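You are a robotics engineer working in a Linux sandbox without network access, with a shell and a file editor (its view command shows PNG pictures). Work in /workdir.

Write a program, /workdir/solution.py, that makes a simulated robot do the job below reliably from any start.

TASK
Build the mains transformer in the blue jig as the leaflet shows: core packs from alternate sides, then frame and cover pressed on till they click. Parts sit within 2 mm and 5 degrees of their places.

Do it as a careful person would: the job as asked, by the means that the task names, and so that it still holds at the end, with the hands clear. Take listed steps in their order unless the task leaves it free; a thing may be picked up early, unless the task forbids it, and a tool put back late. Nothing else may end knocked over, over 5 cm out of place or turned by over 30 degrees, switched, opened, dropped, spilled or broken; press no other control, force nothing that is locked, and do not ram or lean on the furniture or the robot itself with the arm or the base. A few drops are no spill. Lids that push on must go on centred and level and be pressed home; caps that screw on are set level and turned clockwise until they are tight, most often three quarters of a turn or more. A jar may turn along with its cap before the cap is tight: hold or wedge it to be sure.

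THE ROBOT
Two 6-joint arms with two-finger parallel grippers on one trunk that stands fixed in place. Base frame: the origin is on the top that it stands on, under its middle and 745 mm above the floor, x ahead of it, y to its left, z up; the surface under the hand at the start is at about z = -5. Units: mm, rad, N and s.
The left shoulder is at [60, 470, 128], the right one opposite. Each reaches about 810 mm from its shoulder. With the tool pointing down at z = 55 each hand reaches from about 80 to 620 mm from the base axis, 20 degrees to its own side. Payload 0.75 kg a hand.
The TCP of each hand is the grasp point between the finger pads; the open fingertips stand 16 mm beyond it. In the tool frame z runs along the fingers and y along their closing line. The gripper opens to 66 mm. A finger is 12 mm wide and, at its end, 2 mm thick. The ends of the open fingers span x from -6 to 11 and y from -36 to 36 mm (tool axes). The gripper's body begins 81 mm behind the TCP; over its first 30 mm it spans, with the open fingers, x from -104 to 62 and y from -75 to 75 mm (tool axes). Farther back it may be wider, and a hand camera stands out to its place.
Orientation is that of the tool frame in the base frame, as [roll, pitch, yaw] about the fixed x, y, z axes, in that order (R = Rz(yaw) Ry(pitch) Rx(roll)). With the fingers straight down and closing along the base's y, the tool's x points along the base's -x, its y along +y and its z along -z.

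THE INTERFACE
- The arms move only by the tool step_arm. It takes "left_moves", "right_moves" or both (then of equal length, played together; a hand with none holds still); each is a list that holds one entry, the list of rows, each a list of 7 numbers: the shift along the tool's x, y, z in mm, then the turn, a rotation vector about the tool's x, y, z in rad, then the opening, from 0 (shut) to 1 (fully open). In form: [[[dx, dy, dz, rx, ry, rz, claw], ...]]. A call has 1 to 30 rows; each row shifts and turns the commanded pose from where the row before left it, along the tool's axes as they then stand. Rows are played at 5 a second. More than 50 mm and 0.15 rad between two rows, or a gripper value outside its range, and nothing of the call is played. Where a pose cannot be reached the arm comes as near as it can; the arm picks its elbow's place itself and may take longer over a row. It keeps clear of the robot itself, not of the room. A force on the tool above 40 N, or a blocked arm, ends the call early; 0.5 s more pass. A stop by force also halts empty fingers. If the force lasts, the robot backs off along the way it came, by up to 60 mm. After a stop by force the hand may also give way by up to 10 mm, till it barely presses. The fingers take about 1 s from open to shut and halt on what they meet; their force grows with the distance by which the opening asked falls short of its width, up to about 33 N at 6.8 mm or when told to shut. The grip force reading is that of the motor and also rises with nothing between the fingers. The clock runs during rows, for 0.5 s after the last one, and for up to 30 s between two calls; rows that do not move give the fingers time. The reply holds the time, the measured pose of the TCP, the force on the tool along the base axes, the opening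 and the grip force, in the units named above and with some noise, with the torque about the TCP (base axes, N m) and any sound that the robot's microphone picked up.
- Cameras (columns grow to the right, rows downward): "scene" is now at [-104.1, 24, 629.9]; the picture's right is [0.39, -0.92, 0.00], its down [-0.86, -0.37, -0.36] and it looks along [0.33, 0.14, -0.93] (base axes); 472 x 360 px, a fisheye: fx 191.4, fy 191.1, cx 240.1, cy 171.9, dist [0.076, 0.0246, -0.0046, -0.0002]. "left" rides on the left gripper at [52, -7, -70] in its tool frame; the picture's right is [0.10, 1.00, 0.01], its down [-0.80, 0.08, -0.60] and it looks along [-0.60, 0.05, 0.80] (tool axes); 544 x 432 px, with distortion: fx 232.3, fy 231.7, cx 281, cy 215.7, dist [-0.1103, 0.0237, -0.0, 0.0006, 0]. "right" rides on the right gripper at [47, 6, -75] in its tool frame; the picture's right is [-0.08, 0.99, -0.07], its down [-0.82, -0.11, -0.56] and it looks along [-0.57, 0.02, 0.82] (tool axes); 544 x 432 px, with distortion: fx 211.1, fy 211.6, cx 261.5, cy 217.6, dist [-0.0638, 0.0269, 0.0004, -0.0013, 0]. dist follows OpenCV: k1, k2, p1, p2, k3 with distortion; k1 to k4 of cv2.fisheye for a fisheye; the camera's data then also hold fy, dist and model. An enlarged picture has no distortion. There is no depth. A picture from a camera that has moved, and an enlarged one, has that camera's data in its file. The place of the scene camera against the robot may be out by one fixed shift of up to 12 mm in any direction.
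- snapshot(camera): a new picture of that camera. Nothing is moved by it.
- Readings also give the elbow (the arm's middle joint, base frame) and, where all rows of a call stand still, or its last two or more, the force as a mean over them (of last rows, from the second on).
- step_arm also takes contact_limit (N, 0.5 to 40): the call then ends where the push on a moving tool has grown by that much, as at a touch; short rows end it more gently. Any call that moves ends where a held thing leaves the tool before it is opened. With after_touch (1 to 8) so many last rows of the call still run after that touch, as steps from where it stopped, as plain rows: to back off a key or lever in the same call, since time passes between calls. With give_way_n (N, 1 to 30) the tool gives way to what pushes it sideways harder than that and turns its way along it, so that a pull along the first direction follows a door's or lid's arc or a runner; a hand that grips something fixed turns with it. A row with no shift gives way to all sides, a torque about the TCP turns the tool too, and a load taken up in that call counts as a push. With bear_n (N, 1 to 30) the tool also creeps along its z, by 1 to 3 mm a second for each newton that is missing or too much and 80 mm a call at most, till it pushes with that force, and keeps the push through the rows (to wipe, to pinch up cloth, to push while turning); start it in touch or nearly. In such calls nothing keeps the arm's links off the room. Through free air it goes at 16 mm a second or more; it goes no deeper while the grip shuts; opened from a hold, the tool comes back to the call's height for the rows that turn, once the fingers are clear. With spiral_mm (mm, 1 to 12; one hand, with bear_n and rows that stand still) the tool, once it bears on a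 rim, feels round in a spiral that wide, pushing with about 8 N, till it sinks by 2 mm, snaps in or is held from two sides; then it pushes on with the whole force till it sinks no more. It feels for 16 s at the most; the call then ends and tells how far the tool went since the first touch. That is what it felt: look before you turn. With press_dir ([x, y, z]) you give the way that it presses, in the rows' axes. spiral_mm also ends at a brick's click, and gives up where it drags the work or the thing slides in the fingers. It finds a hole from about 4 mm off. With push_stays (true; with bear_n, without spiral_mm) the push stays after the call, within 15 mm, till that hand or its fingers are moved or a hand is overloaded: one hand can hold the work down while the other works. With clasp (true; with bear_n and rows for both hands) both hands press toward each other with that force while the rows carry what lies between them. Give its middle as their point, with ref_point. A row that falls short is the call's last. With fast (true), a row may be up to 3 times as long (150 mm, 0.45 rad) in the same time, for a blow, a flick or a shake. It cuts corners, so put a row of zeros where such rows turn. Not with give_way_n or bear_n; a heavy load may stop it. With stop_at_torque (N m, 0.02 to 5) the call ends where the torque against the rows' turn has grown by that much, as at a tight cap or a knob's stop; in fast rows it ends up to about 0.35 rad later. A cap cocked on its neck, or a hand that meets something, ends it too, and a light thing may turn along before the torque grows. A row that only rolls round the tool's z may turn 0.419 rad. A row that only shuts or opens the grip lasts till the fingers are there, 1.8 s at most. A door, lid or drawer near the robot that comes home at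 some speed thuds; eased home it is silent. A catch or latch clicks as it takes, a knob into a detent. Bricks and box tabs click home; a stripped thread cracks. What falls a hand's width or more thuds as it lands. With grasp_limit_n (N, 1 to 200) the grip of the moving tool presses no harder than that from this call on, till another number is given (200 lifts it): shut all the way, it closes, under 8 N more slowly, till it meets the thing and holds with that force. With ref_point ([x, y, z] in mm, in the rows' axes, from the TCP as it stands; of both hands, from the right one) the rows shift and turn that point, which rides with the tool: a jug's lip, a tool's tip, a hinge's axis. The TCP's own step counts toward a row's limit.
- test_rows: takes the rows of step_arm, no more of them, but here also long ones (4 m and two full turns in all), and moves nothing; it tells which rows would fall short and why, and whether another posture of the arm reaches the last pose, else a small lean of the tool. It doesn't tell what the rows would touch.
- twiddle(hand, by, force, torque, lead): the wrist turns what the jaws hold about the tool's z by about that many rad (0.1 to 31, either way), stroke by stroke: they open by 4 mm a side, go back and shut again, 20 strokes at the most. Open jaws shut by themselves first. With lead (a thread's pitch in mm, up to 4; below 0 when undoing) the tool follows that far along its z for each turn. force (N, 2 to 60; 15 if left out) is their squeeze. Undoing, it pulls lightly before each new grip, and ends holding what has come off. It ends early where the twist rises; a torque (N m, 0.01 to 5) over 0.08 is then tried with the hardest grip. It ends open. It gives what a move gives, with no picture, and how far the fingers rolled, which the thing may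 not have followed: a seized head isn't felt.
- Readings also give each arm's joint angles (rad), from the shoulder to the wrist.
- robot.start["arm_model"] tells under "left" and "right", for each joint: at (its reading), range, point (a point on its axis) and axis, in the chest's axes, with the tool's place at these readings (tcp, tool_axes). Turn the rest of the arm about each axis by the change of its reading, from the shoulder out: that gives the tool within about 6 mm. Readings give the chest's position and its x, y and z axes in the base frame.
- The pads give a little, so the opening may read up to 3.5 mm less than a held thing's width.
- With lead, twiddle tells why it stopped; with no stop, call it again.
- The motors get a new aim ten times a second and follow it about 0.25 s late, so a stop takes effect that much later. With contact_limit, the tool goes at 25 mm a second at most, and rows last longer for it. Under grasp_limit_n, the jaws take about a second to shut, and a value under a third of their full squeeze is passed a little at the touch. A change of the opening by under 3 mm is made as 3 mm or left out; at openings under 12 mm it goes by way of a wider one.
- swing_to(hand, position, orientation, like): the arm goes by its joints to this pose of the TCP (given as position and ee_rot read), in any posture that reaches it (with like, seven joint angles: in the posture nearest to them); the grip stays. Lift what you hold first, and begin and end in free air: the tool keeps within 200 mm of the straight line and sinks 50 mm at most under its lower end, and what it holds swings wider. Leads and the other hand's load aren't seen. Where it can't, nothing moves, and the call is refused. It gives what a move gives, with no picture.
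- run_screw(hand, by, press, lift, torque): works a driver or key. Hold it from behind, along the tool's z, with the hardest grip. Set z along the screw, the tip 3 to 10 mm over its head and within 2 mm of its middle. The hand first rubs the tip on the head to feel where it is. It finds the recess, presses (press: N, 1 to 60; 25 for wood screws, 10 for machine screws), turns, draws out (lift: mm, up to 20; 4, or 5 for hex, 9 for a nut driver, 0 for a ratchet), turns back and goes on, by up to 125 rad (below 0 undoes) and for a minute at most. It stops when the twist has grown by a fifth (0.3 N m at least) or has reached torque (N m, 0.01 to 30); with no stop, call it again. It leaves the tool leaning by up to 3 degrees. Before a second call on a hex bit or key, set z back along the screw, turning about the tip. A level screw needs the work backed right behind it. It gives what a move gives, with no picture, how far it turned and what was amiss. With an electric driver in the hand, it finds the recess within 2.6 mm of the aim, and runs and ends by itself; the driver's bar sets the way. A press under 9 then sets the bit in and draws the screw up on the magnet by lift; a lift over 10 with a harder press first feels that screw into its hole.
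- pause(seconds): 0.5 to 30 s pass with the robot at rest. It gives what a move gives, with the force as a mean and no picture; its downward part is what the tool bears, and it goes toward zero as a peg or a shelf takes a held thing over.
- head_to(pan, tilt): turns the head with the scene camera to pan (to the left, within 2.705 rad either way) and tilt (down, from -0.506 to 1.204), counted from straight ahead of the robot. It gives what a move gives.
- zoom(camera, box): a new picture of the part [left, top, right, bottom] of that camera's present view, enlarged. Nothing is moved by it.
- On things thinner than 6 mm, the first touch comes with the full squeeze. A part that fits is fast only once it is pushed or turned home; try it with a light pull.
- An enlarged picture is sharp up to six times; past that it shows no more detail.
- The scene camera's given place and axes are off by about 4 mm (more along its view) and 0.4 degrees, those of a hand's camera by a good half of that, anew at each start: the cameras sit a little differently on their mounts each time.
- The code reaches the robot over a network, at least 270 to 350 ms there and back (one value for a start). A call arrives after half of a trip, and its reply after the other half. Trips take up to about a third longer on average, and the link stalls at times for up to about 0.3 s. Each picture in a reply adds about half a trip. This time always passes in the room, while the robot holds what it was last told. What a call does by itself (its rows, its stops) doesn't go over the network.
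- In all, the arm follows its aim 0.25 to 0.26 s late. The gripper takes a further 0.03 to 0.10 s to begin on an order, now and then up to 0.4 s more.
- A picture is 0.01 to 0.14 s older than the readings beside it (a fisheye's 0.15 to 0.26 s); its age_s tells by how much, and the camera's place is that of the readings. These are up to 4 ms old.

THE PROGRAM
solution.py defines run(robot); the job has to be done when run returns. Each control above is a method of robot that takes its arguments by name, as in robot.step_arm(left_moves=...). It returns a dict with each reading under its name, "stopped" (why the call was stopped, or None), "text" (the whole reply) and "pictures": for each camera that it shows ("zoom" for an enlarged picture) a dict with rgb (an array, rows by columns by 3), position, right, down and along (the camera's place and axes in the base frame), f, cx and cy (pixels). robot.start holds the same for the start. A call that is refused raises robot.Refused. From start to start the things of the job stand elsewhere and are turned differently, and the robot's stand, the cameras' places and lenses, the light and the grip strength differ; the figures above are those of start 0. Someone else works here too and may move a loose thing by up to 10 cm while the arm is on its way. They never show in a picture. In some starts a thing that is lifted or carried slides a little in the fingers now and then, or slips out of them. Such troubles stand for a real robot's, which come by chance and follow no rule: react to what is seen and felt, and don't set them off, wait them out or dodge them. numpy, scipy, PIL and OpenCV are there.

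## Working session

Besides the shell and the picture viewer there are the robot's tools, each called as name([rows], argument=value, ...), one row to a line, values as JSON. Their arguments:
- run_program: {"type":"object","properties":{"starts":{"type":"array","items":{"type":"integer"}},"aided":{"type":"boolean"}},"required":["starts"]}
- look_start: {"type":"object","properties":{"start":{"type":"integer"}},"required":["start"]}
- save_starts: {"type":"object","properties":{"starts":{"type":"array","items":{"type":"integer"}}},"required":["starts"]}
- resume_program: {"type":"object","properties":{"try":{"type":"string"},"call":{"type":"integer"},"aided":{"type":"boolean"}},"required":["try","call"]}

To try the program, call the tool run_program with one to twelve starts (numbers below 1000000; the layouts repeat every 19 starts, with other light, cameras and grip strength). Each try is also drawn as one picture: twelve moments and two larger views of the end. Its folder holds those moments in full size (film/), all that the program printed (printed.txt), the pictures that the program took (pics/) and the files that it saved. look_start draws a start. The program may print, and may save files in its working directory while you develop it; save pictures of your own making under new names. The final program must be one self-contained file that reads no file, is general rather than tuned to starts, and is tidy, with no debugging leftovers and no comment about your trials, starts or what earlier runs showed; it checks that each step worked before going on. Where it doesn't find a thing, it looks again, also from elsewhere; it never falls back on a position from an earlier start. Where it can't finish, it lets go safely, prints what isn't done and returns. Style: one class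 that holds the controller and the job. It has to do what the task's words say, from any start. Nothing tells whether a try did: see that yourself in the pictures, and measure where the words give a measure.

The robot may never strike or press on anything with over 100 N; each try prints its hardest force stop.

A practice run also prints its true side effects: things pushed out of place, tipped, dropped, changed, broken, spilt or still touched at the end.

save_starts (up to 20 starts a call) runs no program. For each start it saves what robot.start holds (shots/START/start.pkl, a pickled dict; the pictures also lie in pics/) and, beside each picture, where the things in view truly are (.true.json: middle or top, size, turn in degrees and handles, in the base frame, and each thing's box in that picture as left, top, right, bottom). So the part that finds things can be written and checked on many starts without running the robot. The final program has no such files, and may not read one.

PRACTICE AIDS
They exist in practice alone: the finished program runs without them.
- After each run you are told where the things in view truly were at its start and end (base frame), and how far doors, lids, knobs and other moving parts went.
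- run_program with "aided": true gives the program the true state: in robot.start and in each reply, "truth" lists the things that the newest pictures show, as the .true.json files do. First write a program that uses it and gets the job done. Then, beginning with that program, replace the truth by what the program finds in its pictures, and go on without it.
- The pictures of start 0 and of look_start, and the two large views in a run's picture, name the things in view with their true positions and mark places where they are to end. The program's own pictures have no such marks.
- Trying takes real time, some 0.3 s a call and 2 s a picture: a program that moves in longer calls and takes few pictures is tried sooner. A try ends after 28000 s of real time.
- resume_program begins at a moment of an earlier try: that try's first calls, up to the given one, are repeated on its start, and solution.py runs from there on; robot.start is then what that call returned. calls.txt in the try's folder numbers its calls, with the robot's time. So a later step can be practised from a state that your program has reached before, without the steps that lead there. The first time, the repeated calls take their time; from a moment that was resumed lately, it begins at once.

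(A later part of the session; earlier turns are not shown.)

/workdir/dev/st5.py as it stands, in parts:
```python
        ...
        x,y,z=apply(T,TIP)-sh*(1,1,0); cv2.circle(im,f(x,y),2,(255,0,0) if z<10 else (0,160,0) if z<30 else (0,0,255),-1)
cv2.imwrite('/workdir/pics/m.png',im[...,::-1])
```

```bash
cd /workdir && cat src/a_geom.py | tail -n +20; cat src/b_shapes.py
```

```text
DEG = np.pi / 180

Shape = namedtuple("Shape", "name solids low high points tangents bulges patches halo")
Body = namedtuple("Body", "shape pose scale", defaults=[1.0])
View = namedtuple("View", "picture pose f size tone maps")
Fit = namedtuple("Fit", "body support information")
Plan = namedtuple("Plan", "cost arm index part grip berth", defaults=[None])


# ---------------------------------------------------------------- geometry

def frame(rot=None, at=None):
    pose = np.eye(4)
    if rot is not None:
        pose[:3, :3] = rot
    if at is not None:
        pose[:3, 3] = at
    return pose


def shift(x=0.0, y=0.0, z=0.0):
    return frame(at=(x, y, z))


def turn(x=0.0, y=0.0, z=0.0):
    """The pose that turns by a rotation vector."""
    return frame(cv2.Rodrigues(np.array([x, y, z], float))[0])


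def inv(pose):
    return frame(pose[:3, :3].T, -pose[:3, :3].T @ pose[:3, 3])


def rotvec(pose):
    return Rotation.from_matrix(pose[:3, :3]).as_rotvec()


def apply(pose, points):
    return np.asarray(points, float) @ pose[:3, :3].T + pose[:3, 3]


def gap(a, b):
    """Shift and rotation vector that lead from pose a to b, in the outer axes."""
    return np.r_[b[:3, 3] - a[:3, 3], rotvec(b[:3, :3] @ a[:3, :3].T)]


def nudged(pose, step):
    """The pose after a shift and a turn about its own origin, in the outer axes."""
    return frame(turn(*step[3:6])[:3, :3] @ pose[:3, :3], pose[:3, 3] + step[:3])


def yaw_of(pose):
    return np.arctan2(pose[1, 0] - pose[0, 1], pose[0, 0] + pose[1, 1])


def tilt_of(pose, axis=(0, 0, 1)):
    """How far an axis of the pose leans from the vertical."""
    return np.arccos(np.clip(pose[2, :3] @ axis, -1, 1))


def lean_of(tool):
    return tilt_of(tool, (0, 0, -1))


def flat(x, y, z, yaw):
    return shift(x, y, z) @ turn(z=yaw)


def norm(vector):
    return float(np.linalg.norm(vector))


def norms(vectors):
    return np.linalg.norm(vectors, axis=-1)


def between(a, b, share):
    return nudged(a, gap(a, b) * share)


def cheapest(plans):
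    """The plans that can be carried out, the best first."""
    return sorted((plan for plan in plans if plan.cost < np.inf), key=lambda plan: plan.cost)
# ------------------------------------------------------------------ shapes

def make_shape(name, solids, lines=None, spacing=1.5, halo=0.4, **patches):
    """A shape: convex solids that block the view, and sample points along its edges.

    A line is given by its two ends; a rounded edge by the ends of its axis and
    the vector from there to its crest.  Patches are points that have a hue, the
    most telling hue first.
    """
    samples = []
    for line in lines or [solids[0][:2]]:
        a, b, bulge = np.array([*line, (0, 0, 0)][:3], float)
        count = max(1, int(round(norm(b - a) / spacing)) - 1)
        samples += [(a + (b - a) * (k + 1) / (count + 1), (b - a) / norm(b - a), bulge)
                    for k in range(count)]
    planes = [np.unique(ConvexHull(s).equations.round(6), axis=0) for s in solids]
    every = np.concatenate(solids)
    return Shape(name, planes, every.min(0), every.max(0), *np.swapaxes(samples, 0, 1),
                 patches, halo)


def block(xs, ys, zs):
    return np.array(list(itertools.product(xs, ys, zs)), float)


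def both(half):
    return (-half, half)


def loop(points):
    return list(zip(points, points[1:] + points[:1]))


def ring(x, y, z):
    """The outline of a level rectangle with these half sides."""
    return loop([(-x, -y, z), (x, -y, z), (x, y, z), (-x, y, z)])


def posts(x, y, low, high):
    return [((a, b, low), (a, b, high)) for a in both(x) for b in both(y)]


def cage(x, y, low, high):
    return ring(x, y, low) + ring(x, y, high) + posts(x, y, low, high)


def pillow(x, y, low, high, radius):
    """The solid and the edges of a box with rounded edges."""
    centre = np.array([0, 0, (low + high) / 2])
    lines = [(a, b, radius * np.sign((np.add(a, b) / 2 - centre).round(6)) / np.sqrt(2))
             for a, b in cage(x - radius, y - radius, low + radius, high - radius)]
    cut = 0.3 * radius
    return block(both(x - cut), both(y - cut), (low + cut, high - cut)), lines


def disc(x, y, z, radius):
    return np.array([apply(flat(x, y, z, k * 30 * DEG), (radius, 0, 0)) for k in range(12)])


def jig_shape():
    """Origin: the middle of the pocket, level with the deck; x runs along the deck."""
    x, y, pocket_x, pocket_y = 75, 22.9, 13.75, 18.05
    plate, lines = pillow(94.9, 44.85, -DECK, 8 - DECK, 2)
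    solids = [plate, block(both(x), both(y), (-DECK, -POCKET))]
    solids += [block((s * pocket_x, s * x), both(y), (-POCKET - 1, 0)) for s in both(1)]
    solids += [block(both(x), (s * pocket_y, s * y), (-POCKET - 1, 0)) for s in both(1)]
    lines += cage(x, y, 8 - DECK, 0) + cage(pocket_x, pocket_y, -POCKET, 0)
    for bolt in block(both(85), both(35), [10 - DECK]):
        lines += loop([bolt + apply(turn(z=k * 60 * DEG), (0, 4.2, 0)) for k in range(6)])
    return make_shape("jig", solids, lines, 2.0)


def coil_shape():
    """Origin: the middle of its foot; the tunnel runs along x."""
    x, y, top, flange, winding = 13.1, 17.35, 49.85, 1.5, 16.7
    wide, floor, roof = 9.6, 8.05, 41.8
    terminals, lines = pillow(11.6, 13, 48.8, 53.1, 0.8)
    solids = [terminals]
    for xs in ((-x, flange - x), (x - flange, x)):
        solids += [block(xs, (s * wide, s * y), (0, top)) for s in both(1)]
        solids += [block(xs, both(y), zs) for zs in ((0, floor), (roof, top))]
    solids += [block(both(x), (s * wide, s * (winding - 0.2)), (floor, roof)) for s in both(1)]
    solids += [block(both(x), both(13), zs) for zs in ((2, floor), (roof, top - 2))]
    for end in both(x):
        lines += loop([(end, -y, 0), (end, y, 0), (end, y, top), (end, -y, top)])
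        lines += loop([(end, -wide, floor), (end, wide, floor),
                       (end, wide, roof), (end, -wide, roof)])
    lines += posts(x - flange, y, 0, top) + posts(8.15, winding, 7, 42)
    lines += [(tip, tip * (1 - flange / x, 1, 1)) for tip in block(both(x), both(y), (0, top))] * 2
    lines += [((-10, 11 * s, 6), (10, 11 * s, 6), (0, 4 * s, -4)) for s in both(1)]
    tape = np.r_[block((-5, 0, 5), both(winding), (15, 25, 35, 42)),
                 block((-5, 0, 5), both(15), [48]), block((-5, 0, 5), both(6), [2])]
    return make_shape("coil", solids, lines, yellow=tape,
                      pale=block(both(x), both(13.5), (5, 15, 25, 35, 45)))


def e_shape():
    """Origin: the middle of its underside; the legs point along x."""
    solids = [block((-18, -9), both(27), (0, LAYER))]
    solids += [block(both(18), ys, (0, LAYER)) for ys in ((-27, -18), (-9, 9), (18, 27))]
    plan = [(-18, -27), (18, -27), (18, -18), (-9, -18), (-9, -9), (18, -9)]
    plan += [(a, -b) for a, b in plan[::-1]]
    lines = [line for z in (0, LAYER) for line in loop([(a, b, z) for a, b in plan])]
    lines += [((a, b, 0), (a, b, LAYER)) for a, b in plan]
    face = np.r_[block((-13.5, -4, 5, 14), (-22.5, -4, 4, 22.5), (0, LAYER)),
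                 block([-13.5], both(13.5), (0, LAYER))]
    sides = np.r_[block((-12, -4, 4, 12), both(27), [4]), block(both(18), (-22.5, 0, 22.5), [4])]
    return make_shape("E pack", solids, lines, grey=face, dark=sides)


def i_shape():
    """Origin: the middle of its underside; it runs along y."""
    ys = np.linspace(-23, 23, 9)
    return make_shape("I pack", [block(both(4.5), both(27), (0, LAYER))], cage(4.5, 27, 0, LAYER),
                      grey=block(both(1.5), ys, (0, LAYER)), dark=block(both(4.5), ys, [4]))


def frame_shape():
    """Origin: the middle of its foot; the two legs stand on either side along x."""
    x, y, top, wall, window_x, window_y, toe, knee = 25, 27, 35.3, 1.5, 14, 18.3, 26.3, 4
    solids, lines = [], ring(x, y, top) + ring(window_x, window_y, top)
    for s in both(1):
        leg = (s * (x - wall), s * x)
        solids += [block(leg, both(y), (knee, top)),
                   np.r_[block(leg, both(y), [knee]), block([s * toe], both(y), [0])],
                   block((s * window_x, s * x), both(y), (top - wall, top)),
                   block(both(x), (s * window_y, s * y), (top - wall, top))]
        lines += [((s * toe, -y, 0), (s * toe, y, 0)),
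                  ((wall - x, s * y, top - wall), (x - wall, s * y, top - wall))]
    lines += posts(x, y, knee, top) + posts(x - wall, y, knee, top - wall)
    face = np.r_[block(both(19.5), (-22, -8, 8, 22), (top - wall, top)),
                 block(both(6), both(22.5), (top - wall, top))]
    return make_shape("frame", solids, lines, grey=face,
                      shaded=block(both(x), (-20, 0, 20), (8, 18, 28)))


def cover_shape():
    """Origin: the middle of its rim."""
    solid, lines = pillow(14.65, 16.65, 0, 15.1, 1.25)
    faces = np.r_[block((-11, 0, 11), (-13, 0, 13), (0, 15.1)),
                  block(both(14.65), both(8), [7.5]), block(both(8), both(16.65), [7.5])]
    return make_shape("cover", [solid], lines, 1.0, orange=faces)


def rest_shape(name, y):
    """Two wooden bars, joined by a flat one, on which packs lie."""
    solids, lines = [], []
    for x, size in ((-43.6, (7.2, y, 0, REST)), (43.6, (7.2, y, 0, REST)), (0, (38, 8, 0, 5))):
        solids.append(block(both(size[0]), both(size[1]), size[2:]) + (x, 0, 0))
        lines += list(np.add(cage(*size), (x, 0, 0)))
    return make_shape(name, solids, lines, 3.0, halo=0.0, wood=np.r_[
        block(both(43.6), np.linspace(5 - y, y - 5, 7), [REST]), block((-20, 0, 20), [0], [5])])


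def finger_section(opening, side, up):
    """The corners of a finger, some way up from its end: two inner ones, two outer ones."""
    inner, outer = opening / 2 - 0.06 + 0.096 * up, opening / 2 + 1.4 + 0.405 * up
    front, back, z = 8.6 + 0.213 * up, -1.48 - 0.351 * up, TIP[2] - up
    return [(back, side * inner, z), (front, side * inner, z),
            (front, side * outer, z), (back, side * outer, z)]


def finger_backs(opening, ups=(0, 7, 15, 28, 42, 56)):
    """Points on the outer faces of both fingers, in the tool frame."""
    ends = np.array([finger_section(opening, side, up)[2:] for side in both(1) for up in ups])
    return np.r_[ends[:, 0], ends[:, 1], ends.mean(1)]


@functools.cache
def swept(width, opening):
    """Points that the fingers pass as they come along the tool's z and close on a width."""
    tips = np.concatenate([finger_section(opening, side, 0)[:2] for side in both(1)])
    return np.concatenate([finger_backs(width), finger_backs(opening, range(0, 60, 3)),
                           *(tips - (0, 0, up) for up in range(0, 60, 3))])


def fingers_shape(opening):
    """Both fingers in the tool frame."""
    solids, lines = [], []
    for side in both(1):
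        end, root, base = (finger_section(opening, side, up) for up in (0, 30, 70))
        solids.append(np.array(end + base))
        lines += [end[0:2], end[1:3], (end[0], root[0]), (end[2], root[2])]
    return make_shape("fingers", solids, lines, 1.0, halo=0.8)


DECK, POCKET, LAYER, REST = 29.7, 8.3, 8.0, 13.5
TIP = np.array([3.55, 0, 15.7])
JIG, COIL, E_PACK, I_PACK = jig_shape(), coil_shape(), e_shape(), i_shape()
FRAME, COVER = frame_shape(), cover_shape()
RESTS = [rest_shape("long rest", 72.5), rest_shape("short rest", 47.5)]
BOARD = turn(x=60 * DEG)
LEAFLET = make_shape("leaflet", [np.r_[apply(BOARD, block(both(222), (-3, 320), [0])),
                                       block(both(222), [200], [0])]])
POLE = Body(make_shape("pole", [np.r_[disc(0, 0, -10, 55), disc(0, 0, 38, 52), disc(0, 0, 52, 40)],
                                np.r_[disc(0, 0, 40, 35), disc(0, 0, 100, 29)],
                                np.r_[disc(0, 0, 100, 22), disc(-160, 0, 600, 28)]]), frame())
STAND = make_shape("arm stand", [block((-215, 125), both(115), (-140, -118)),
                                 np.r_[disc(0, 0, -128, 75), disc(0, 0, 60, 75)]])
GUARDED = Body(make_shape("guarded zone", [block((-200, 0), both(72), (-140, -30))] + [
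    np.concatenate([disc(*centre, 77) for centre in block([x], both(y), (-98, -37))])
    for x, y in ((-18, 38), (37, 26))]), frame())


def is_pack(shape):
    return shape.name.endswith("pack")


def is_rest(shape):
    return shape.name.endswith("rest")


def placed(body, pose):
    return body._replace(pose=pose)


def moved(body, by):
    return body._replace(pose=by @ body.pose)


def corners(body):
    return apply(body.pose, block(*zip(body.shape.low, body.shape.high)) * body.scale)


def middle(body):
    return apply(body.pose, (body.shape.low + body.shape.high) / 2 * body.scale)


def rocked(body, angles):
    """The body, turned about its middle by a rotation vector."""
    return moved(body, frame(at=middle(body)) @ turn(*angles) @ frame(at=-middle(body)))


def up_of(body):
    """The axis of the body, with its sign, that points most nearly upward."""
    row = body.pose[2, :3]
    return np.sign(row) * (np.abs(row) == np.abs(row).max())


def levelled(body):
    """The body, turned about its middle until it lies level on its nearest face."""
    axis = np.cross(body.pose[:3, :3] @ up_of(body), (0, 0, 1))
    return rocked(body, axis / np.sinc(np.arcsin(norm(axis)) / np.pi))


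def upended(body):
    """The body, turned upside down where it is."""
    height = 49.85 if body.shape is COIL else body.shape.low[2] + body.shape.high[2]
    return placed(body, body.pose @ shift(z=height * body.scale) @ turn(x=np.pi))


def leans(body):
    return tilt_of(body.pose, up_of(body)) > 0.07


def set_on(body, spot):
    """The body, shifted until it lies on a spot."""
    return moved(body, frame(at=spot - np.r_[middle(body)[:2], corners(body)[:, 2].min()]))


def clearance(body, points):
    """How far each point lies outside the body, at least."""
    local = apply(inv(body.pose), points)
    return np.min([(local @ planes[:, :3].T + planes[:, 3] * body.scale).max(-1)
                   for planes in body.shape.solids], 0)


def overlap(a, b, margin=0.0):
    """Whether the outlines of two bodies on the table come within a margin of each other."""
    boxes = []
    for body in (a, b):
        centre, size, angle = cv2.minAreaRect(corners(body)[:, :2].astype(np.float32))
        boxes.append((centre, tuple(np.maximum(np.add(size, margin), 1)), angle))
    return cv2.rotatedRectangleIntersection(*boxes)[0] != cv2.INTERSECT_NONE


def collides(a, b):
    """Whether two bodies cannot both be where they are."""
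    points = np.r_[apply(a.pose, a.shape.points * a.scale), [middle(a)]]
    return (clearance(b, points).min() < -2.5
            or (a.shape is b.shape and norm(middle(a) - middle(b)) < 7))


def twins(a, b):
    """Whether two bodies are two rough sightings of the same thing."""
    return (a.shape is b.shape and norm((middle(a) - middle(b))[:2]) < 22
            and abs(a.pose[:3, 1] @ b.pose[:3, 1]) > 0.99)


def hides(body, eye, points, grow=-0.05):
    """Which points the body, grown by a margin, hides from the eye."""
    back = inv(body.pose)
    eye = apply(back, eye) / body.scale
    rays = apply(back, points) / body.scale - eye
    hidden = np.zeros(len(rays), bool)
    for planes in body.shape.solids:
        rate = planes[:, :3] @ rays.T
        rate[np.abs(rate) < 1e-9] = 1e-9
        when = (grow - planes[:, 3] - planes[:, :3] @ eye)[:, None] / rate
        hidden |= np.where(rate < 0, when, 0).max(0) < np.where(rate > 0, when, 1).min(0)
    return hidden


def edges(body, eye):
    """Points and tangents of the body's edges as seen from the eye, and which of them exist."""
    points = apply(body.pose, body.shape.points * body.scale)
    tangents = body.shape.tangents @ body.pose[:3, :3].T
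    bulges = body.shape.bulges @ body.pose[:3, :3].T * body.scale
    aside = np.cross(points - eye, tangents)
    aside /= norms(aside)[:, None] + 1e-9
    radius, lean = norms(bulges), (aside * bulges).sum(1)
    return (points + aside * (np.sign(lean) * radius)[:, None], tangents,
            np.abs(lean) >= 0.707 * radius)
```

```bash
cd /workdir && rm -rf old/src9 && cp -r src old/src9 && cp solution.py old/final2.py
```

```text
(no output)
```

run_program(starts=[100,101,102,103,104,105,106,107,108,109,110,111], aided=false)

```text
start 100: the program ran to its end; ended at 1312 s after 690 calls; force stops 0; side effects: none; picture: runs/043_start100/film.png
truly, at the start (base frame, mm): mains coil middle [448.0, 331.0, 19.0], turned 3.0 degrees; e-shaped core pack middle [72.0, -297.0, 9.0], turned -71.0 degrees; straight core pack middle [248.0, 176.0, 9.0], turned 175.0 degrees; e-shaped core pack middle [151.0, -282.0, 9.0], turned 109.0 degrees; straight core pack middle [246.0, 254.0, 9.0], turned -105.0 degrees; e-shaped core pack middle [44.0, -235.0, 9.0], turned 22.0 degrees; straight core pack middle [192.0, 181.0, 9.0], turned 82.0 degrees; e-shaped core pack middle [126.0, -202.0, 9.0], turned 22.0 degrees; straight core pack middle [199.0, 265.0, 9.0], turned 175.0 degrees; clamp frame middle [221.0, -79.0, 9.0], turned -140.0 degrees; terminal cover middle [116.0, 130.0, -1.0], turned -104.0 degrees; short pack rest middle [223.0, 220.0, -2.0], turned 85.0 degrees; long pack rest middle [100.0, -262.0, -2.0], turned 22.0 degrees
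truly, at the end (base frame, mm): mains coil middle [142.0, -1.0, 41.0], turned -124.0 degrees; e-shaped core pack middle [144.0, 2.0, 49.0], turned -124.0 degrees; straight core pack middle [151.0, 14.0, 41.0], turned 56.0 degrees; straight core pack middle [132.0, -17.0, 49.0], turned -123.0 degrees; straight core pack middle [152.0, 14.0, 25.0], turned -123.0 degrees; e-shaped core pack middle [139.0, -5.0, 41.0], turned 56.0 degrees; straight core pack middle [132.0, -17.0, 33.0], turned -123.0 degrees; clamp frame middle [142.0, -1.0, 39.0], turned -123.0 degrees; terminal cover middle [142.0, -1.0, 70.0], turned 56.0 degrees; short pack rest middle [223.0, 220.0, -2.0], turned 85.0 degrees
The transformer is built; the frame and the cover have clicked.

start 101: the program ran to its end; ended at 2336 s after 1017 calls; force stops 0; side effects: none; picture: runs/043_start101/film.png
truly, at the start (base frame, mm): mains coil middle [128.0, 197.0, 29.0], turned -57.0 degrees; e-shaped core pack middle [354.0, 418.0, 16.0], turned -136.0 degrees; straight core pack middle [109.0, 21.0, 17.0], turned -20.0 degrees; e-shaped core pack middle [290.0, 365.0, 16.0], turned 57.0 degrees; straight core pack middle [80.0, -59.0, 17.0], turned -20.0 degrees; e-shaped core pack middle [417.0, 353.0, 16.0], turned -136.0 degrees; straight core pack middle [163.0, 2.0, 17.0], turned -20.0 degrees; e-shaped core pack middle [355.0, 293.0, 16.0], turned -136.0 degrees; straight core pack middle [133.0, -78.0, 17.0], turned -20.0 degrees; clamp frame middle [-48.0, 150.0, 18.0], turned 2.0 degrees; terminal cover middle [289.0, -110.0, 7.0], turned -115.0 degrees; leaflet middle [442.0, 133.0, 136.0], turned -126.0 degrees; long pack rest middle [356.0, 357.0, 6.0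], turned -136.0 degrees; short pack rest middle [121.0, -28.0, 6.0], turned -110.0 degrees
truly, at the end (base frame, mm): mains coil middle [232.0, 180.0, 52.0], turned 56.0 degrees; e-shaped core pack middle [234.0, 184.0, 53.0], turned -124.0 degrees; e-shaped core pack middle [229.0, 176.0, 44.0], turned 56.0 degrees; e-shaped core pack middle [229.0, 176.0, 61.0], turned 56.0 degrees; e-shaped core pack middle [234.0, 184.0, 36.0], turned -124.0 degrees; clamp frame middle [232.0, 180.0, 50.0], turned -124.0 degrees; terminal cover middle [232.0, 180.0, 84.0], turned -124.0 degrees; long pack rest middle [356.0, 357.0, 6.0], turned -136.0 degrees; leaflet middle [442.0, 133.0, 136.0], turned -126.0 degrees
Mishap in step 10: stopped in row 4 (left hand): the held thing left the tool; the commanded pose is now the measured one.
The transformer is built; the frame and the cover have clicked.

start 102: the program ran to its end; ended at 4389 s after 2103 calls; force stops 0; side effects: none; picture: runs/043_start102/film.png
truly, at the start (base frame, mm): mains coil middle [121.0, 87.0, 18.0], turned 62.0 degrees; e-shaped core pack middle [-48.0, -262.0, 8.0], turned 72.0 degrees; straight core pack middle [286.0, 81.0, 8.0], turned -145.0 degrees; e-shaped core pack middle [-31.0, -180.0, 8.0], turned -7.0 degrees; straight core pack middle [360.0, 128.0, 8.0], turned 66.0 degrees; e-shaped core pack middle [-147.0, -231.0, 8.0], turned -8.0 degrees; straight core pack middle [257.0, 116.0, 8.0], turned 124.0 degrees; e-shaped core pack middle [-107.0, -153.0, 8.0], turned 72.0 degrees; straight core pack middle [329.0, 164.0, 8.0], turned 124.0 degrees; clamp frame middle [73.0, 144.0, 8.0], turned -169.0 degrees; terminal cover middle [216.0,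 252.0, -2.0], turned -64.0 degrees; short pack rest middle [309.0, 116.0, -2.0], turned 34.0 degrees
truly, at the end (base frame, mm): mains coil middle [83.0, -49.0, 38.0], turned 59.0 degrees; e-shaped core pack middle [80.0, -53.0, 38.0], turned 60.0 degrees; straight core pack middle [96.0, -38.0, 38.0], turned 59.0 degrees; e-shaped core pack middle [80.0, -52.0, 23.0], turned 59.0 degrees; straight core pack middle [91.0, -34.0, 23.0], turned -120.0 degrees; e-shaped core pack middle [85.0, -45.0, 31.0], turned -121.0 degrees; straight core pack middle [57.0, -78.0, 31.0], turned -30.0 degrees; e-shaped core pack middle [84.0, -46.0, 46.0], turned -121.0 degrees; straight core pack middle [72.0, -63.0, 46.0], turned -120.0 degrees; clamp frame middle [213.0, -38.0, 8.0], turned 45.0 degrees; terminal cover middle [216.0, 252.0, -2.0], turned -64.0 degrees
Mishap in step 10: the frame would not go home.
Mishap in step 10: the frame would not go home.
Mishap in step 10: the frame would not go home.
Mishap in step 10: the frame would not go home.
Mishap in step 10: the frame would not go home.
Mishap in step 10: the frame would not go home.
Mishap in step 10: the frame would not go home.
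Mishap in step 10: the frame would not go home.
Mishap in step 10: the frame would not go home.
Mishap in step 10: the frame would not go home.
Mishap in step 10: the frame would not go home.
Mishap in step 10: the frame would not go home.
Mishap in step 10: the frame would not go home.
Mishap in step 10: the frame would not go home.
Mishap in step 10: the frame would not go home.
Mishap in step 10: the frame would not go home.
Mishap in step 10: the frame would not go home.
Mishap in step 10: the frame would not go home.
Mishap in step 10: the frame would not go home.
Mishap in step 10: the frame would not go home.
Stopped, as too many tries have failed.  Not done: frame, cover.

start 103: the program ran to its end; ended at 1610 s after 773 calls; force stops 0; side effects: none; picture: runs/043_start103/film.png
truly, at the start (base frame, mm): mains coil middle [242.0, 180.0, 20.0], turned 170.0 degrees; e-shaped core pack middle [-198.0, -282.0, 10.0], turned 167.0 degrees; straight core pack middle [252.0, -94.0, 10.0], turned 154.0 degrees; e-shaped core pack middle [-123.0, -226.0, 10.0], turned 28.0 degrees; straight core pack middle [303.0, -22.0, 10.0], turned -41.0 degrees; e-shaped core pack middle [-241.0, -187.0, 10.0], turned 28.0 degrees; straight core pack middle [202.0, -69.0, 10.0], turned 154.0 degrees; e-shaped core pack middle [-178.0, -130.0, 10.0], turned 123.0 degrees; straight core pack middle [238.0, 7.0, 10.0], turned 154.0 degrees; clamp frame middle [59.0, -284.0, 10.0], turned 61.0 degrees; terminal cover middle [138.0, -131.0, 0.0], turned 141.0 degrees; short pack rest middle [245.0, -44.0, -1.0], turned 64.0 degrees
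truly, at the end (base frame, mm): mains coil middle [34.0, -99.0, 40.0], turned -135.0 degrees; e-shaped core pack middle [37.0, -95.0, 48.0], turned -135.0 degrees; straight core pack middle [21.0, -110.0, 48.0], turned 45.0 degrees; straight core pack middle [21.0, -111.0, 33.0], turned -135.0 degrees; straight core pack middle [46.0, -86.0, 41.0], turned -135.0 degrees; straight core pack middle [46.0, -85.0, 25.0], turned -134.0 degrees; clamp frame middle [34.0, -99.0, 39.0], turned 46.0 degrees; terminal cover middle [34.0, -99.0, 69.0], turned 45.0 degrees
Mishap in step 8: there is no free way for the arm.
Mishap in step 8: no hand can take the E pack.
The transformer is built; the frame and the cover have clicked.

start 104: the program ran to its end; ended at 1386 s after 700 calls; force stops 0; side effects: none; picture: runs/043_start104/film.png
truly, at the start (base frame, mm): mains coil middle [217.0, -64.0, 29.0], turned 39.0 degrees; e-shaped core pack middle [7.0, 141.0, 17.0], turned 45.0 degrees; straight core pack middle [84.0, -248.0, 17.0], turned -64.0 degrees; e-shaped core pack middle [70.0, 205.0, 17.0], turned 45.0 degrees; straight core pack middle [8.0, -285.0, 17.0], turned -64.0 degrees; e-shaped core pack middle [-71.0, 209.0, 17.0], turned -43.0 degrees; straight core pack middle [108.0, -298.0, 17.0], turned -64.0 degrees; e-shaped core pack middle [14.0, 268.0, 17.0], turned -71.0 degrees; straight core pack middle [43.0, -343.0, 17.0], turned -64.0 degrees; clamp frame middle [285.0, -134.0, 18.0], turned 4.0 degrees; terminal cover middle [128.0, 149.0, 7.0], turned -37.0 degrees; short pack rest middle [58.0, -291.0, 6.0], turned -154.0 degrees
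truly, at the end (base frame, mm): mains coil middle [135.0, -84.0, 52.0], turned 87.0 degrees; e-shaped core pack middle [135.0, -79.0, 61.0], turned -93.0 degrees; clamp frame middle [135.0, -84.0, 50.0], turned 87.0 degrees; terminal cover middle [135.0, -84.0, 84.0], turned 87.0 degrees; short pack rest middle [58.0, -291.0, 6.0], turned -154.0 degrees
The transformer is built; the frame and the cover have clicked.

start 105: the program ran to its end; ended at 1266 s after 676 calls; force stops 0; side effects: none; picture: runs/043_start105/film.png
truly, at the start (base frame, mm): mains coil middle [177.0, 154.0, 21.0], turned 106.0 degrees; e-shaped core pack middle [-87.0, -244.0, 9.0], turned 46.0 degrees; straight core pack middle [247.0, -12.0, 9.0], turned 139.0 degrees; e-shaped core pack middle [-29.0, -184.0, 9.0], turned 46.0 degrees; straight core pack middle [315.0, 55.0, 9.0], turned -120.0 degrees; e-shaped core pack middle [-143.0, -187.0, 9.0], turned 82.0 degrees; straight core pack middle [211.0, 18.0, 9.0], turned 65.0 degrees; e-shaped core pack middle [-108.0, -110.0, 9.0], turned -85.0 degrees; straight core pack middle [260.0, 93.0, 9.0], turned 139.0 degrees; clamp frame middle [364.0, -50.0, 10.0], turned 118.0 degrees; terminal cover middle [258.0, 195.0, -1.0], turned 140.0 degrees; short pack rest middle [253.0, 40.0, -2.0], turned 49.0 degrees
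truly, at the end (base frame, mm): mains coil middle [84.0, -91.0, 43.0], turned -136.0 degrees; straight core pack middle [98.0, -78.0, 27.0], turned -136.0 degrees; straight core pack middle [98.0, -78.0, 44.0], turned 44.0 degrees; straight core pack middle [71.0, -104.0, 36.0], turned 44.0 degrees; straight core pack middle [70.0, -104.0, 52.0], turned 44.0 degrees; clamp frame middle [84.0, -91.0, 42.0], turned 44.0 degrees; terminal cover middle [84.0, -91.0, 74.0], turned 45.0 degrees
The transformer is built; the frame and the cover have clicked.

start 106: the program ran to its end; ended at 1331 s after 683 calls; force stops 0; side effects: none; picture: runs/043_start106/film.png
truly, at the start (base frame, mm): mains coil middle [282.0, 81.0, 23.0], turned 26.0 degrees; e-shaped core pack middle [42.0, -344.0, 13.0], turned 78.0 degrees; straight core pack middle [60.0, 175.0, 13.0], turned 20.0 degrees; e-shaped core pack middle [60.0, -256.0, 13.0], turned 78.0 degrees; straight core pack middle [105.0, 257.0, 13.0], turned 145.0 degrees; e-shaped core pack middle [-50.0, -325.0, 13.0], turned 78.0 degrees; straight core pack middle [7.0, 219.0, 13.0], turned 145.0 degrees; e-shaped core pack middle [-32.0, -238.0, 13.0], turned 78.0 degrees; straight core pack middle [57.0, 291.0, 13.0], turned 145.0 degrees; clamp frame middle [308.0, -66.0, 13.0], turned -176.0 degrees; terminal cover middle [172.0, 97.0, 3.0], turned -129.0 degrees
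truly, at the end (base frame, mm): mains coil middle [149.0, -82.0, 43.0], turned -96.0 degrees; e-shaped core pack middle [149.0, -77.0, 51.0], turned -96.0 degrees; e-shaped core pack middle [149.0, -86.0, 44.0], turned 84.0 degrees; straight core pack middle [151.0, -64.0, 44.0], turned -96.0 degrees; e-shaped core pack middle [149.0, -77.0, 36.0], turned -96.0 degrees; straight core pack middle [147.0, -98.0, 51.0], turned -96.0 degrees; clamp frame middle [149.0, -82.0, 41.0], turned -96.0 degrees; terminal cover middle [149.0, -82.0, 71.0], turned 84.0 degrees
Mishap in step 3: the I pack would not go home.
The transformer is built; the frame and the cover have clicked.

start 107: the program ran to its end; ended at 1701 s after 882 calls; force stops 0; side effects: none; picture: runs/043_start107/film.png
truly, at the start (base frame, mm): mains coil middle [333.0, 210.0, 25.0], turned -122.0 degrees; e-shaped core pack middle [132.0, -299.0, 13.0], turned -128.0 degrees; straight core pack middle [156.0, 174.0, 13.0], turned -179.0 degrees; e-shaped core pack middle [155.0, -213.0, 13.0], turned 75.0 degrees; straight core pack middle [155.0, 259.0, 13.0], turned -179.0 degrees; e-shaped core pack middle [69.0, -275.0, 13.0], turned -18.0 degrees; straight core pack middle [88.0, 169.0, 13.0], turned -32.0 degrees; e-shaped core pack middle [68.0, -198.0, 13.0], turned -122.0 degrees; straight core pack middle [98.0, 258.0, 13.0], turned -179.0 degrees; clamp frame middle [227.0, 18.0, 14.0], turned -10.0 degrees; terminal cover middle [225.0, 442.0, 3.0], turned -164.0 degrees; long pack rest middle [98.0, -245.0, 2.0], turned 75.0 degrees
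truly, at the end (base frame, mm): mains coil middle [100.0, 24.0, 47.0], turned 76.0 degrees; e-shaped core pack middle [101.0, 28.0, 56.0], turned -104.0 degrees; straight core pack middle [96.0, 5.0, 39.0], turned -104.0 degrees; straight core pack middle [104.0, 42.0, 48.0], turned -104.0 degrees; clamp frame middle [100.0, 24.0, 45.0], turned 76.0 degrees; terminal cover middle [100.0, 24.0, 78.0], turned 76.0 degrees; long pack rest middle [98.0, -245.0, 2.0], turned 75.0 degrees; short pack rest middle [127.0, 216.0, 2.0], turned 91.0 degrees
Mishap in step 1: stopped in row 6 (left hand): the held thing left the tool; the commanded pose is now the measured one.
Mishap in step 4: the E pack would not go home.
Mishap in step 10: the frame would not go home.
Mishap in step 10: the frame would not go home.
The transformer is built; the frame and the cover have clicked.

start 108: the program ran to its end; ended at 1395 s after 715 calls; force stops 0; side effects: none; picture: runs/043_start108/film.png
truly, at the start (base frame, mm): mains coil middle [152.0, -140.0, 19.0], turned -115.0 degrees; e-shaped core pack middle [-44.0, -331.0, 8.0], turned 53.0 degrees; straight core pack middle [154.0, 22.0, 8.0], turned 133.0 degrees; e-shaped core pack middle [8.0, -262.0, 8.0], turned -158.0 degrees; straight core pack middle [220.0, 82.0, 8.0], turned 133.0 degrees; e-shaped core pack middle [-102.0, -287.0, 8.0], turned -143.0 degrees; straight core pack middle [114.0, 66.0, 8.0], turned 133.0 degrees; e-shaped core pack middle [-70.0, -209.0, 8.0], turned -90.0 degrees; straight core pack middle [179.0, 126.0, 8.0], turned 133.0 degrees; clamp frame middle [347.0, 42.0, 8.0], turned -61.0 degrees; terminal cover middle [251.0, 230.0, -2.0], turned -46.0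 degrees; short pack rest middle [167.0, 74.0, -3.0], turned 43.0 degrees
truly, at the end (base frame, mm): mains coil middle [82.0, -89.0, 40.0], turned -136.0 degrees; e-shaped core pack middle [85.0, -86.0, 49.0], turned -136.0 degrees; straight core pack middle [70.0, -102.0, 49.0], turned -136.0 degrees; clamp frame middle [82.0, -89.0, 38.0], turned 44.0 degrees; terminal cover middle [82.0, -89.0, 70.0], turned 44.0 degrees
Mishap in step 9: the I pack has shifted in the fingers.
The transformer is built; the frame and the cover have clicked.

start 109: the program ran to its end; ended at 1464 s after 732 calls; force stops 0; side effects: none; picture: runs/043_start109/film.png
truly, at the start (base frame, mm): mains coil middle [103.0, -195.0, 27.0], turned -75.0 degrees; e-shaped core pack middle [-167.0, -257.0, 16.0], turned 44.0 degrees; straight core pack middle [268.0, 4.0, 15.0], turned 148.0 degrees; e-shaped core pack middle [-103.0, -196.0, 16.0], turned -136.0 degrees; straight core pack middle [329.0, 68.0, 15.0], turned 27.0 degrees; e-shaped core pack middle [-238.0, -178.0, 16.0], turned 46.0 degrees; straight core pack middle [221.0, 33.0, 15.0], turned 148.0 degrees; e-shaped core pack middle [-166.0, -129.0, 16.0], turned 44.0 degrees; straight core pack middle [270.0, 98.0, 15.0], turned 154.0 degrees; clamp frame middle [187.0, 108.0, 16.0], turned -43.0 degrees; terminal cover middle [289.0, 200.0, 6.0], turned 70.0 degrees; short pack rest middle [267.0, 54.0, 5.0], turned 58.0 degrees
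truly, at the end (base frame, mm): mains coil middle [34.0, -106.0, 49.0], turned -127.0 degrees; e-shaped core pack middle [32.0, -109.0, 49.0], turned 53.0 degrees; straight core pack middle [23.0, -120.0, 41.0], turned 53.0 degrees; straight core pack middle [46.0, -90.0, 49.0], turned 53.0 degrees; straight core pack middle [45.0, -91.0, 33.0], turned -127.0 degrees; straight core pack middle [24.0, -121.0, 58.0], turned 53.0 degrees; clamp frame middle [34.0, -106.0, 47.0], turned 53.0 degrees; terminal cover middle [34.0, -106.0, 79.0], turned -127.0 degrees
The transformer is built; the frame and the cover have clicked.

start 110: the program ran to its end; ended at 1364 s after 717 calls; force stops 0; side effects: none; picture: runs/043_start110/film.png
truly, at the start (base frame, mm): mains coil middle [227.0, 75.0, 25.0], turned 95.0 degrees; e-shaped core pack middle [183.0, 349.0, 14.0], turned -160.0 degrees; straight core pack middle [80.0, -243.0, 14.0], turned -138.0 degrees; e-shaped core pack middle [104.0, 320.0, 14.0], turned -160.0 degrees; straight core pack middle [159.0, -251.0, 14.0], turned 76.0 degrees; e-shaped core pack middle [212.0, 266.0, 14.0], turned -160.0 degrees; straight core pack middle [90.0, -176.0, 14.0], turned 76.0 degrees; e-shaped core pack middle [133.0, 238.0, 14.0], turned -160.0 degrees; straight core pack middle [173.0, -197.0, 14.0], turned 76.0 degrees; clamp frame middle [209.0, -55.0, 14.0], turned 111.0 degrees; terminal cover middle [105.0, 153.0, 4.0], turned -104.0 degrees; short pack rest middle [125.0, -214.0, 3.0], turned -14.0 degrees; long pack rest middle [160.0, 294.0, 3.0], turned -160.0 degrees
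truly, at the end (base frame, mm): mains coil middle [128.0, -9.0, 47.0], turned 87.0 degrees; e-shaped core pack middle [128.0, -14.0, 47.0], turned 87.0 degrees; straight core pack middle [128.0, -28.0, 55.0], turned -93.0 degrees; e-shaped core pack middle [128.0, -4.0, 55.0], turned -93.0 degrees; e-shaped core pack middle [128.0, -4.0, 39.0], turned -93.0 degrees; straight core pack middle [127.0, -27.0, 39.0], turned 87.0 degrees; clamp frame middle [128.0, -9.0, 45.0], turned 87.0 degrees; terminal cover middle [128.0, -9.0, 77.0], turned -93.0 degrees; long pack rest middle [161.0, 292.0, 3.0], turned -160.0 degrees
The transformer is built; the frame and the cover have clicked.

start 111: the program ran to its end; ended at 1467 s after 752 calls; force stops 0; side effects: none; picture: runs/043_start111/film.png
truly, at the start (base frame, mm): mains coil middle [172.0, -187.0, 17.0], turned 173.0 degrees; e-shaped core pack middle [-131.0, -292.0, 8.0], turned -117.0 degrees; straight core pack middle [325.0, 118.0, 8.0], turned 144.0 degrees; e-shaped core pack middle [-57.0, -228.0, 8.0], turned 134.0 degrees; straight core pack middle [377.0, 190.0, 8.0], turned 144.0 degrees; e-shaped core pack middle [-189.0, -256.0, 8.0], turned 61.0 degrees; straight core pack middle [277.0, 153.0, 8.0], turned 144.0 degrees; e-shaped core pack middle [-160.0, -182.0, 8.0], turned -120.0 degrees; straight core pack middle [330.0, 225.0, 8.0], turned 144.0 degrees; clamp frame middle [199.0, 109.0, 7.0], turned 147.0 degrees; terminal cover middle [113.0, 49.0, -2.0], turned 116.0 degrees; short pack rest middle [327.0, 171.0, -3.0], turned 54.0 degrees
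truly, at the end (base frame, mm): mains coil middle [98.0, -86.0, 37.0], turned 50.0 degrees; e-shaped core pack middle [95.0, -89.0, 22.0], turned 50.0 degrees; straight core pack middle [173.0, 14.0, -6.0], turned -18.0 degrees; e-shaped core pack middle [101.0, -83.0, 30.0], turned -130.0 degrees; straight core pack middle [87.0, -99.0, 30.0], turned -130.0 degrees; e-shaped core pack middle [101.0, -83.0, 45.0], turned -130.0 degrees; straight core pack middle [87.0, -99.0, 45.0], turned -130.0 degrees; e-shaped core pack middle [95.0, -90.0, 37.0], turned 50.0 degrees; straight core pack middle [109.0, -74.0, 37.0], turned 50.0 degrees; clamp frame middle [98.0, -86.0, 35.0], turned 50.0 degrees; terminal cover middle [98.0, -86.0, 65.0], turned 50.0 degrees; short pack rest middle [327.0, 171.0, -3.0], turned 54.0 degrees
Mishap in step 8: the E pack would not go home.
The transformer is built; the frame and the cover have clicked.
```

View /workdir/runs/043_start111/film.png

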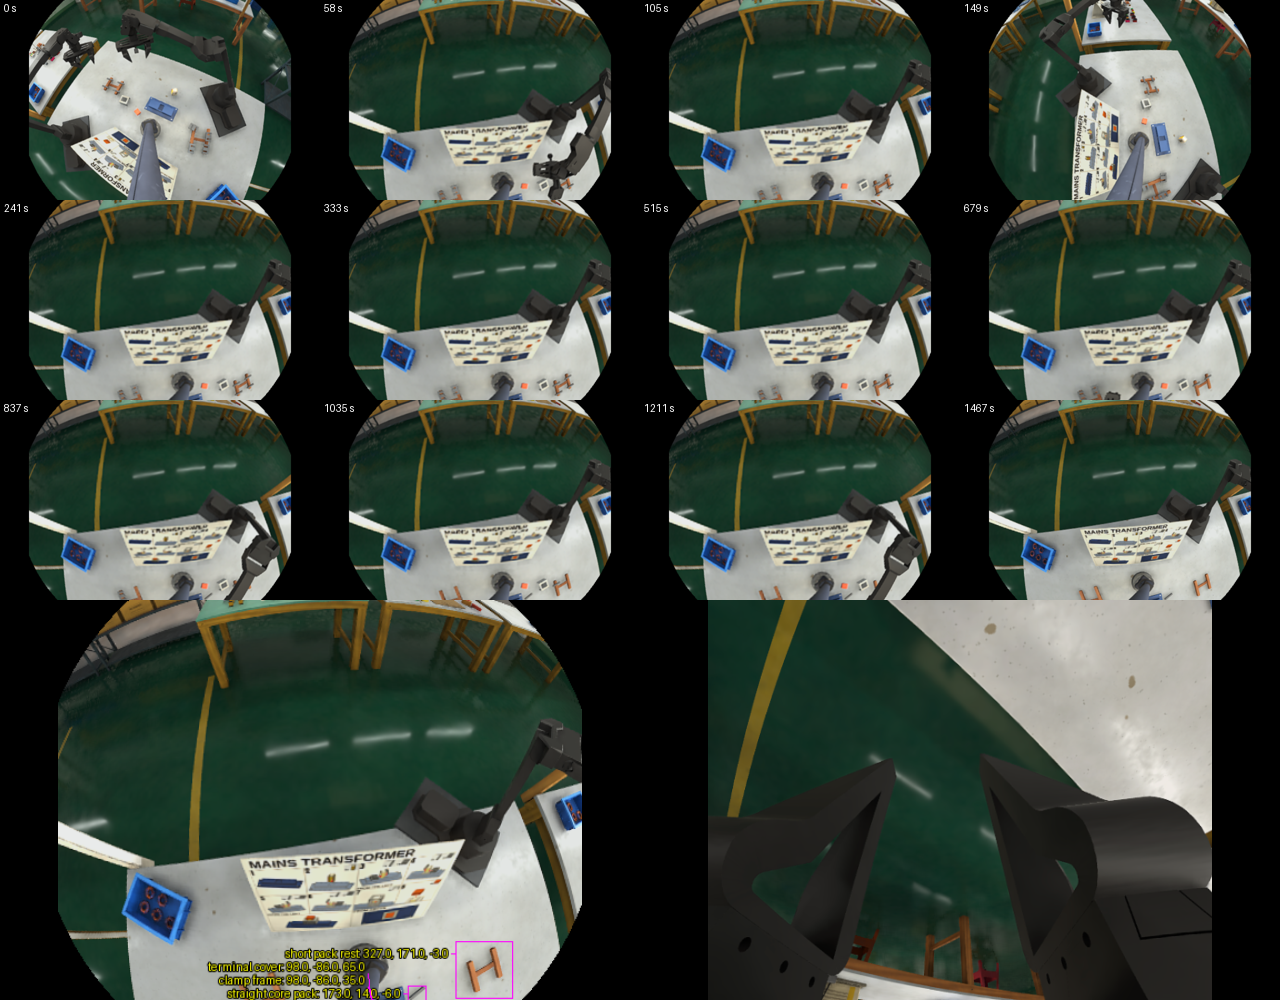

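```bash
cd /workdir && ls runs/043_start111/pics | wc -l; ls runs/043_start111/pics | grep png | tr '\n' ' ' | cut -c1-1500; echo; ls runs/043_start102/pics | grep -c png; cat mont.py; head -c 600 runs/043_start111/pics/$(ls runs/043_start111/pics | grep json | tail -1)
```

```text
438
000_left.png 000_right.png 000_scene.png 007_scene.png 009_scene.png 010_zoom.png 012_scene.png 016_zoom.png 017_zoom.png 021_zoom.png 026_zoom.png 033_zoom.png 040_zoom.png 041_zoom.png 045_zoom.png 049_zoom.png 054_zoom.png 058_scene.png 059_zoom.png 060_zoom.png 063_scene.png 064_zoom.png 066_scene.png 067_zoom.png 068_zoom.png 071_scene.png 072_zoom.png 073_zoom.png 075_scene.png 076_zoom.png 077_zoom.png 079_scene.png 080_zoom.png 082_scene.png 083_zoom.png 084_zoom.png 089_zoom.png 092_zoom.png 097_zoom.png 103_zoom.png 108_zoom.png 113_zoom.png 117_zoom.png 119_zoom.png 122_zoom.png 124_zoom.png 130_zoom.png 132_zoom.png 138_zoom.png 139_zoom.png 145_zoom.png 149_zoom.png 155_zoom.png 159_zoom.png 162_zoom.png 165_zoom.png 167_zoom.png 168_zoom.png 172_zoom.png 175_zoom.png 176_zoom.png 183_zoom.png 185_zoom.png 191_zoom.png 192_zoom.png 193_zoom.png 200_zoom.png 204_zoom.png 210_zoom.png 213_zoom.png 215_zoom.png 218_zoom.png 220_zoom.png 228_zoom.png 230_zoom.png 236_zoom.png 237_zoom.png 238_zoom.png 239_zoom.png 243_zoom.png 252_zoom.png 253_zoom.png 254_zoom.png 255_zoom.png 262_zoom.png 266_zoom.png 271_zoom.png 275_zoom.png 277_zoom.png 280_zoom.png 282_zoom.png 284_zoom.png 292_zoom.png 294_zoom.png 295_zoom.png 301_zoom.png 303_zoom.png 308_zoom.png 309_zoom.png 310_zoom.png 317_zoom.png 321_zoom.png 328_zoom.png 332_zoom.png 334_zoom.png 337_zoom.png 339_zoom.png 350_zoom.png 352_zoom.png 357_zoom.png 358_zoom.png 359_zoom.png 360_zoom.png 364_zoom.png 373_zo

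388
import sys
from PIL import Image
def mont(files,out='pics/m.png',cols=3,w=None):
    ims=[Image.open(f).convert('RGB') for f in files]
    if w: ims=[i.resize((w,int(i.height*w/i.width)),Image.LANCZOS) for i in ims]
    W=max(i.width for i in ims);H=max(i.height for i in ims)
    rows=(len(ims)+cols-1)//cols
    M=Image.new('RGB',(W*min(cols,len(ims)),H*rows))
    for k,i in enumerate(ims): M.paste(i,(W*(k%cols),H*(k//cols)))
    M.save(out)
if __name__=='__main__':
    cols=int(sys.argv[1]); w=int(sys.argv[2])
    mont(sys.argv[3:],cols=cols,w=w or None)
{"position": [69.7, -51.3, 168.1], "right": [0.6953, 0.7182, 0.0275], "down": [0.5783, -0.5818, 0.5719], "along": [0.4267, -0.3817, -0.8198], "f": 780.2, "cx": 352.4, "cy": 401.9, "age_s": 0.025}
```

```bash
cd /workdir && cat > zm.py <<'E'
"""zm.py run start width cols from to [step] | zm.py run start width cols = n n n: the program's own pictures"""
import sys,glob,os,cv2,numpy as np
run,s,w,cols=map(int,sys.argv[1:5]); fs=sorted(glob.glob(f'/workdir/runs/{run:03d}_*start{s}/pics/*_zoom.png'),key=lambda f:int(os.path.basename(f).split('_')[0]))
n=lambda f:int(os.path.basename(f).split('_')[0])
if sys.argv[5]=='=': fs=[f for f in fs if n(f) in map(int,sys.argv[6:])]
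else: fs=[f for f in fs if int(sys.argv[5])<=n(f)<=int(sys.argv[6])][::int(sys.argv[7]) if len(sys.argv)>7 else 1]
M=np.zeros((w*((len(fs)+cols-1)//cols),w*cols,3),np.uint8)
for k,f in enumerate(fs):
    im=cv2.imread(f); r=w/max(im.shape[:2]); im=cv2.resize(im,None,fx=r,fy=r,interpolation=cv2.INTER_AREA)[:w,:w].copy(); cv2.putText(im,str(n(f)),(3,14),0,.5,(0,0,255),2)
    M[k//cols*w:k//cols*w+im.shape[0],k%cols*w:k%cols*w+im.shape[1]]=im
cv2.imwrite('/workdir/pics/m.png',M); print([n(f) for f in fs])
E
python zm.py 43 111 200 8 176 760 4
```

```text
[176, 192, 210, 220, 237, 252, 262, 277, 292, 303, 317, 334, 352, 360, 375, 393, 405, 416, 433, 452, 462, 487, 505, 515, 532, 552, 564, 579, 591, 610, 625, 644, 654, 679, 701, 709, 726, 755]
```

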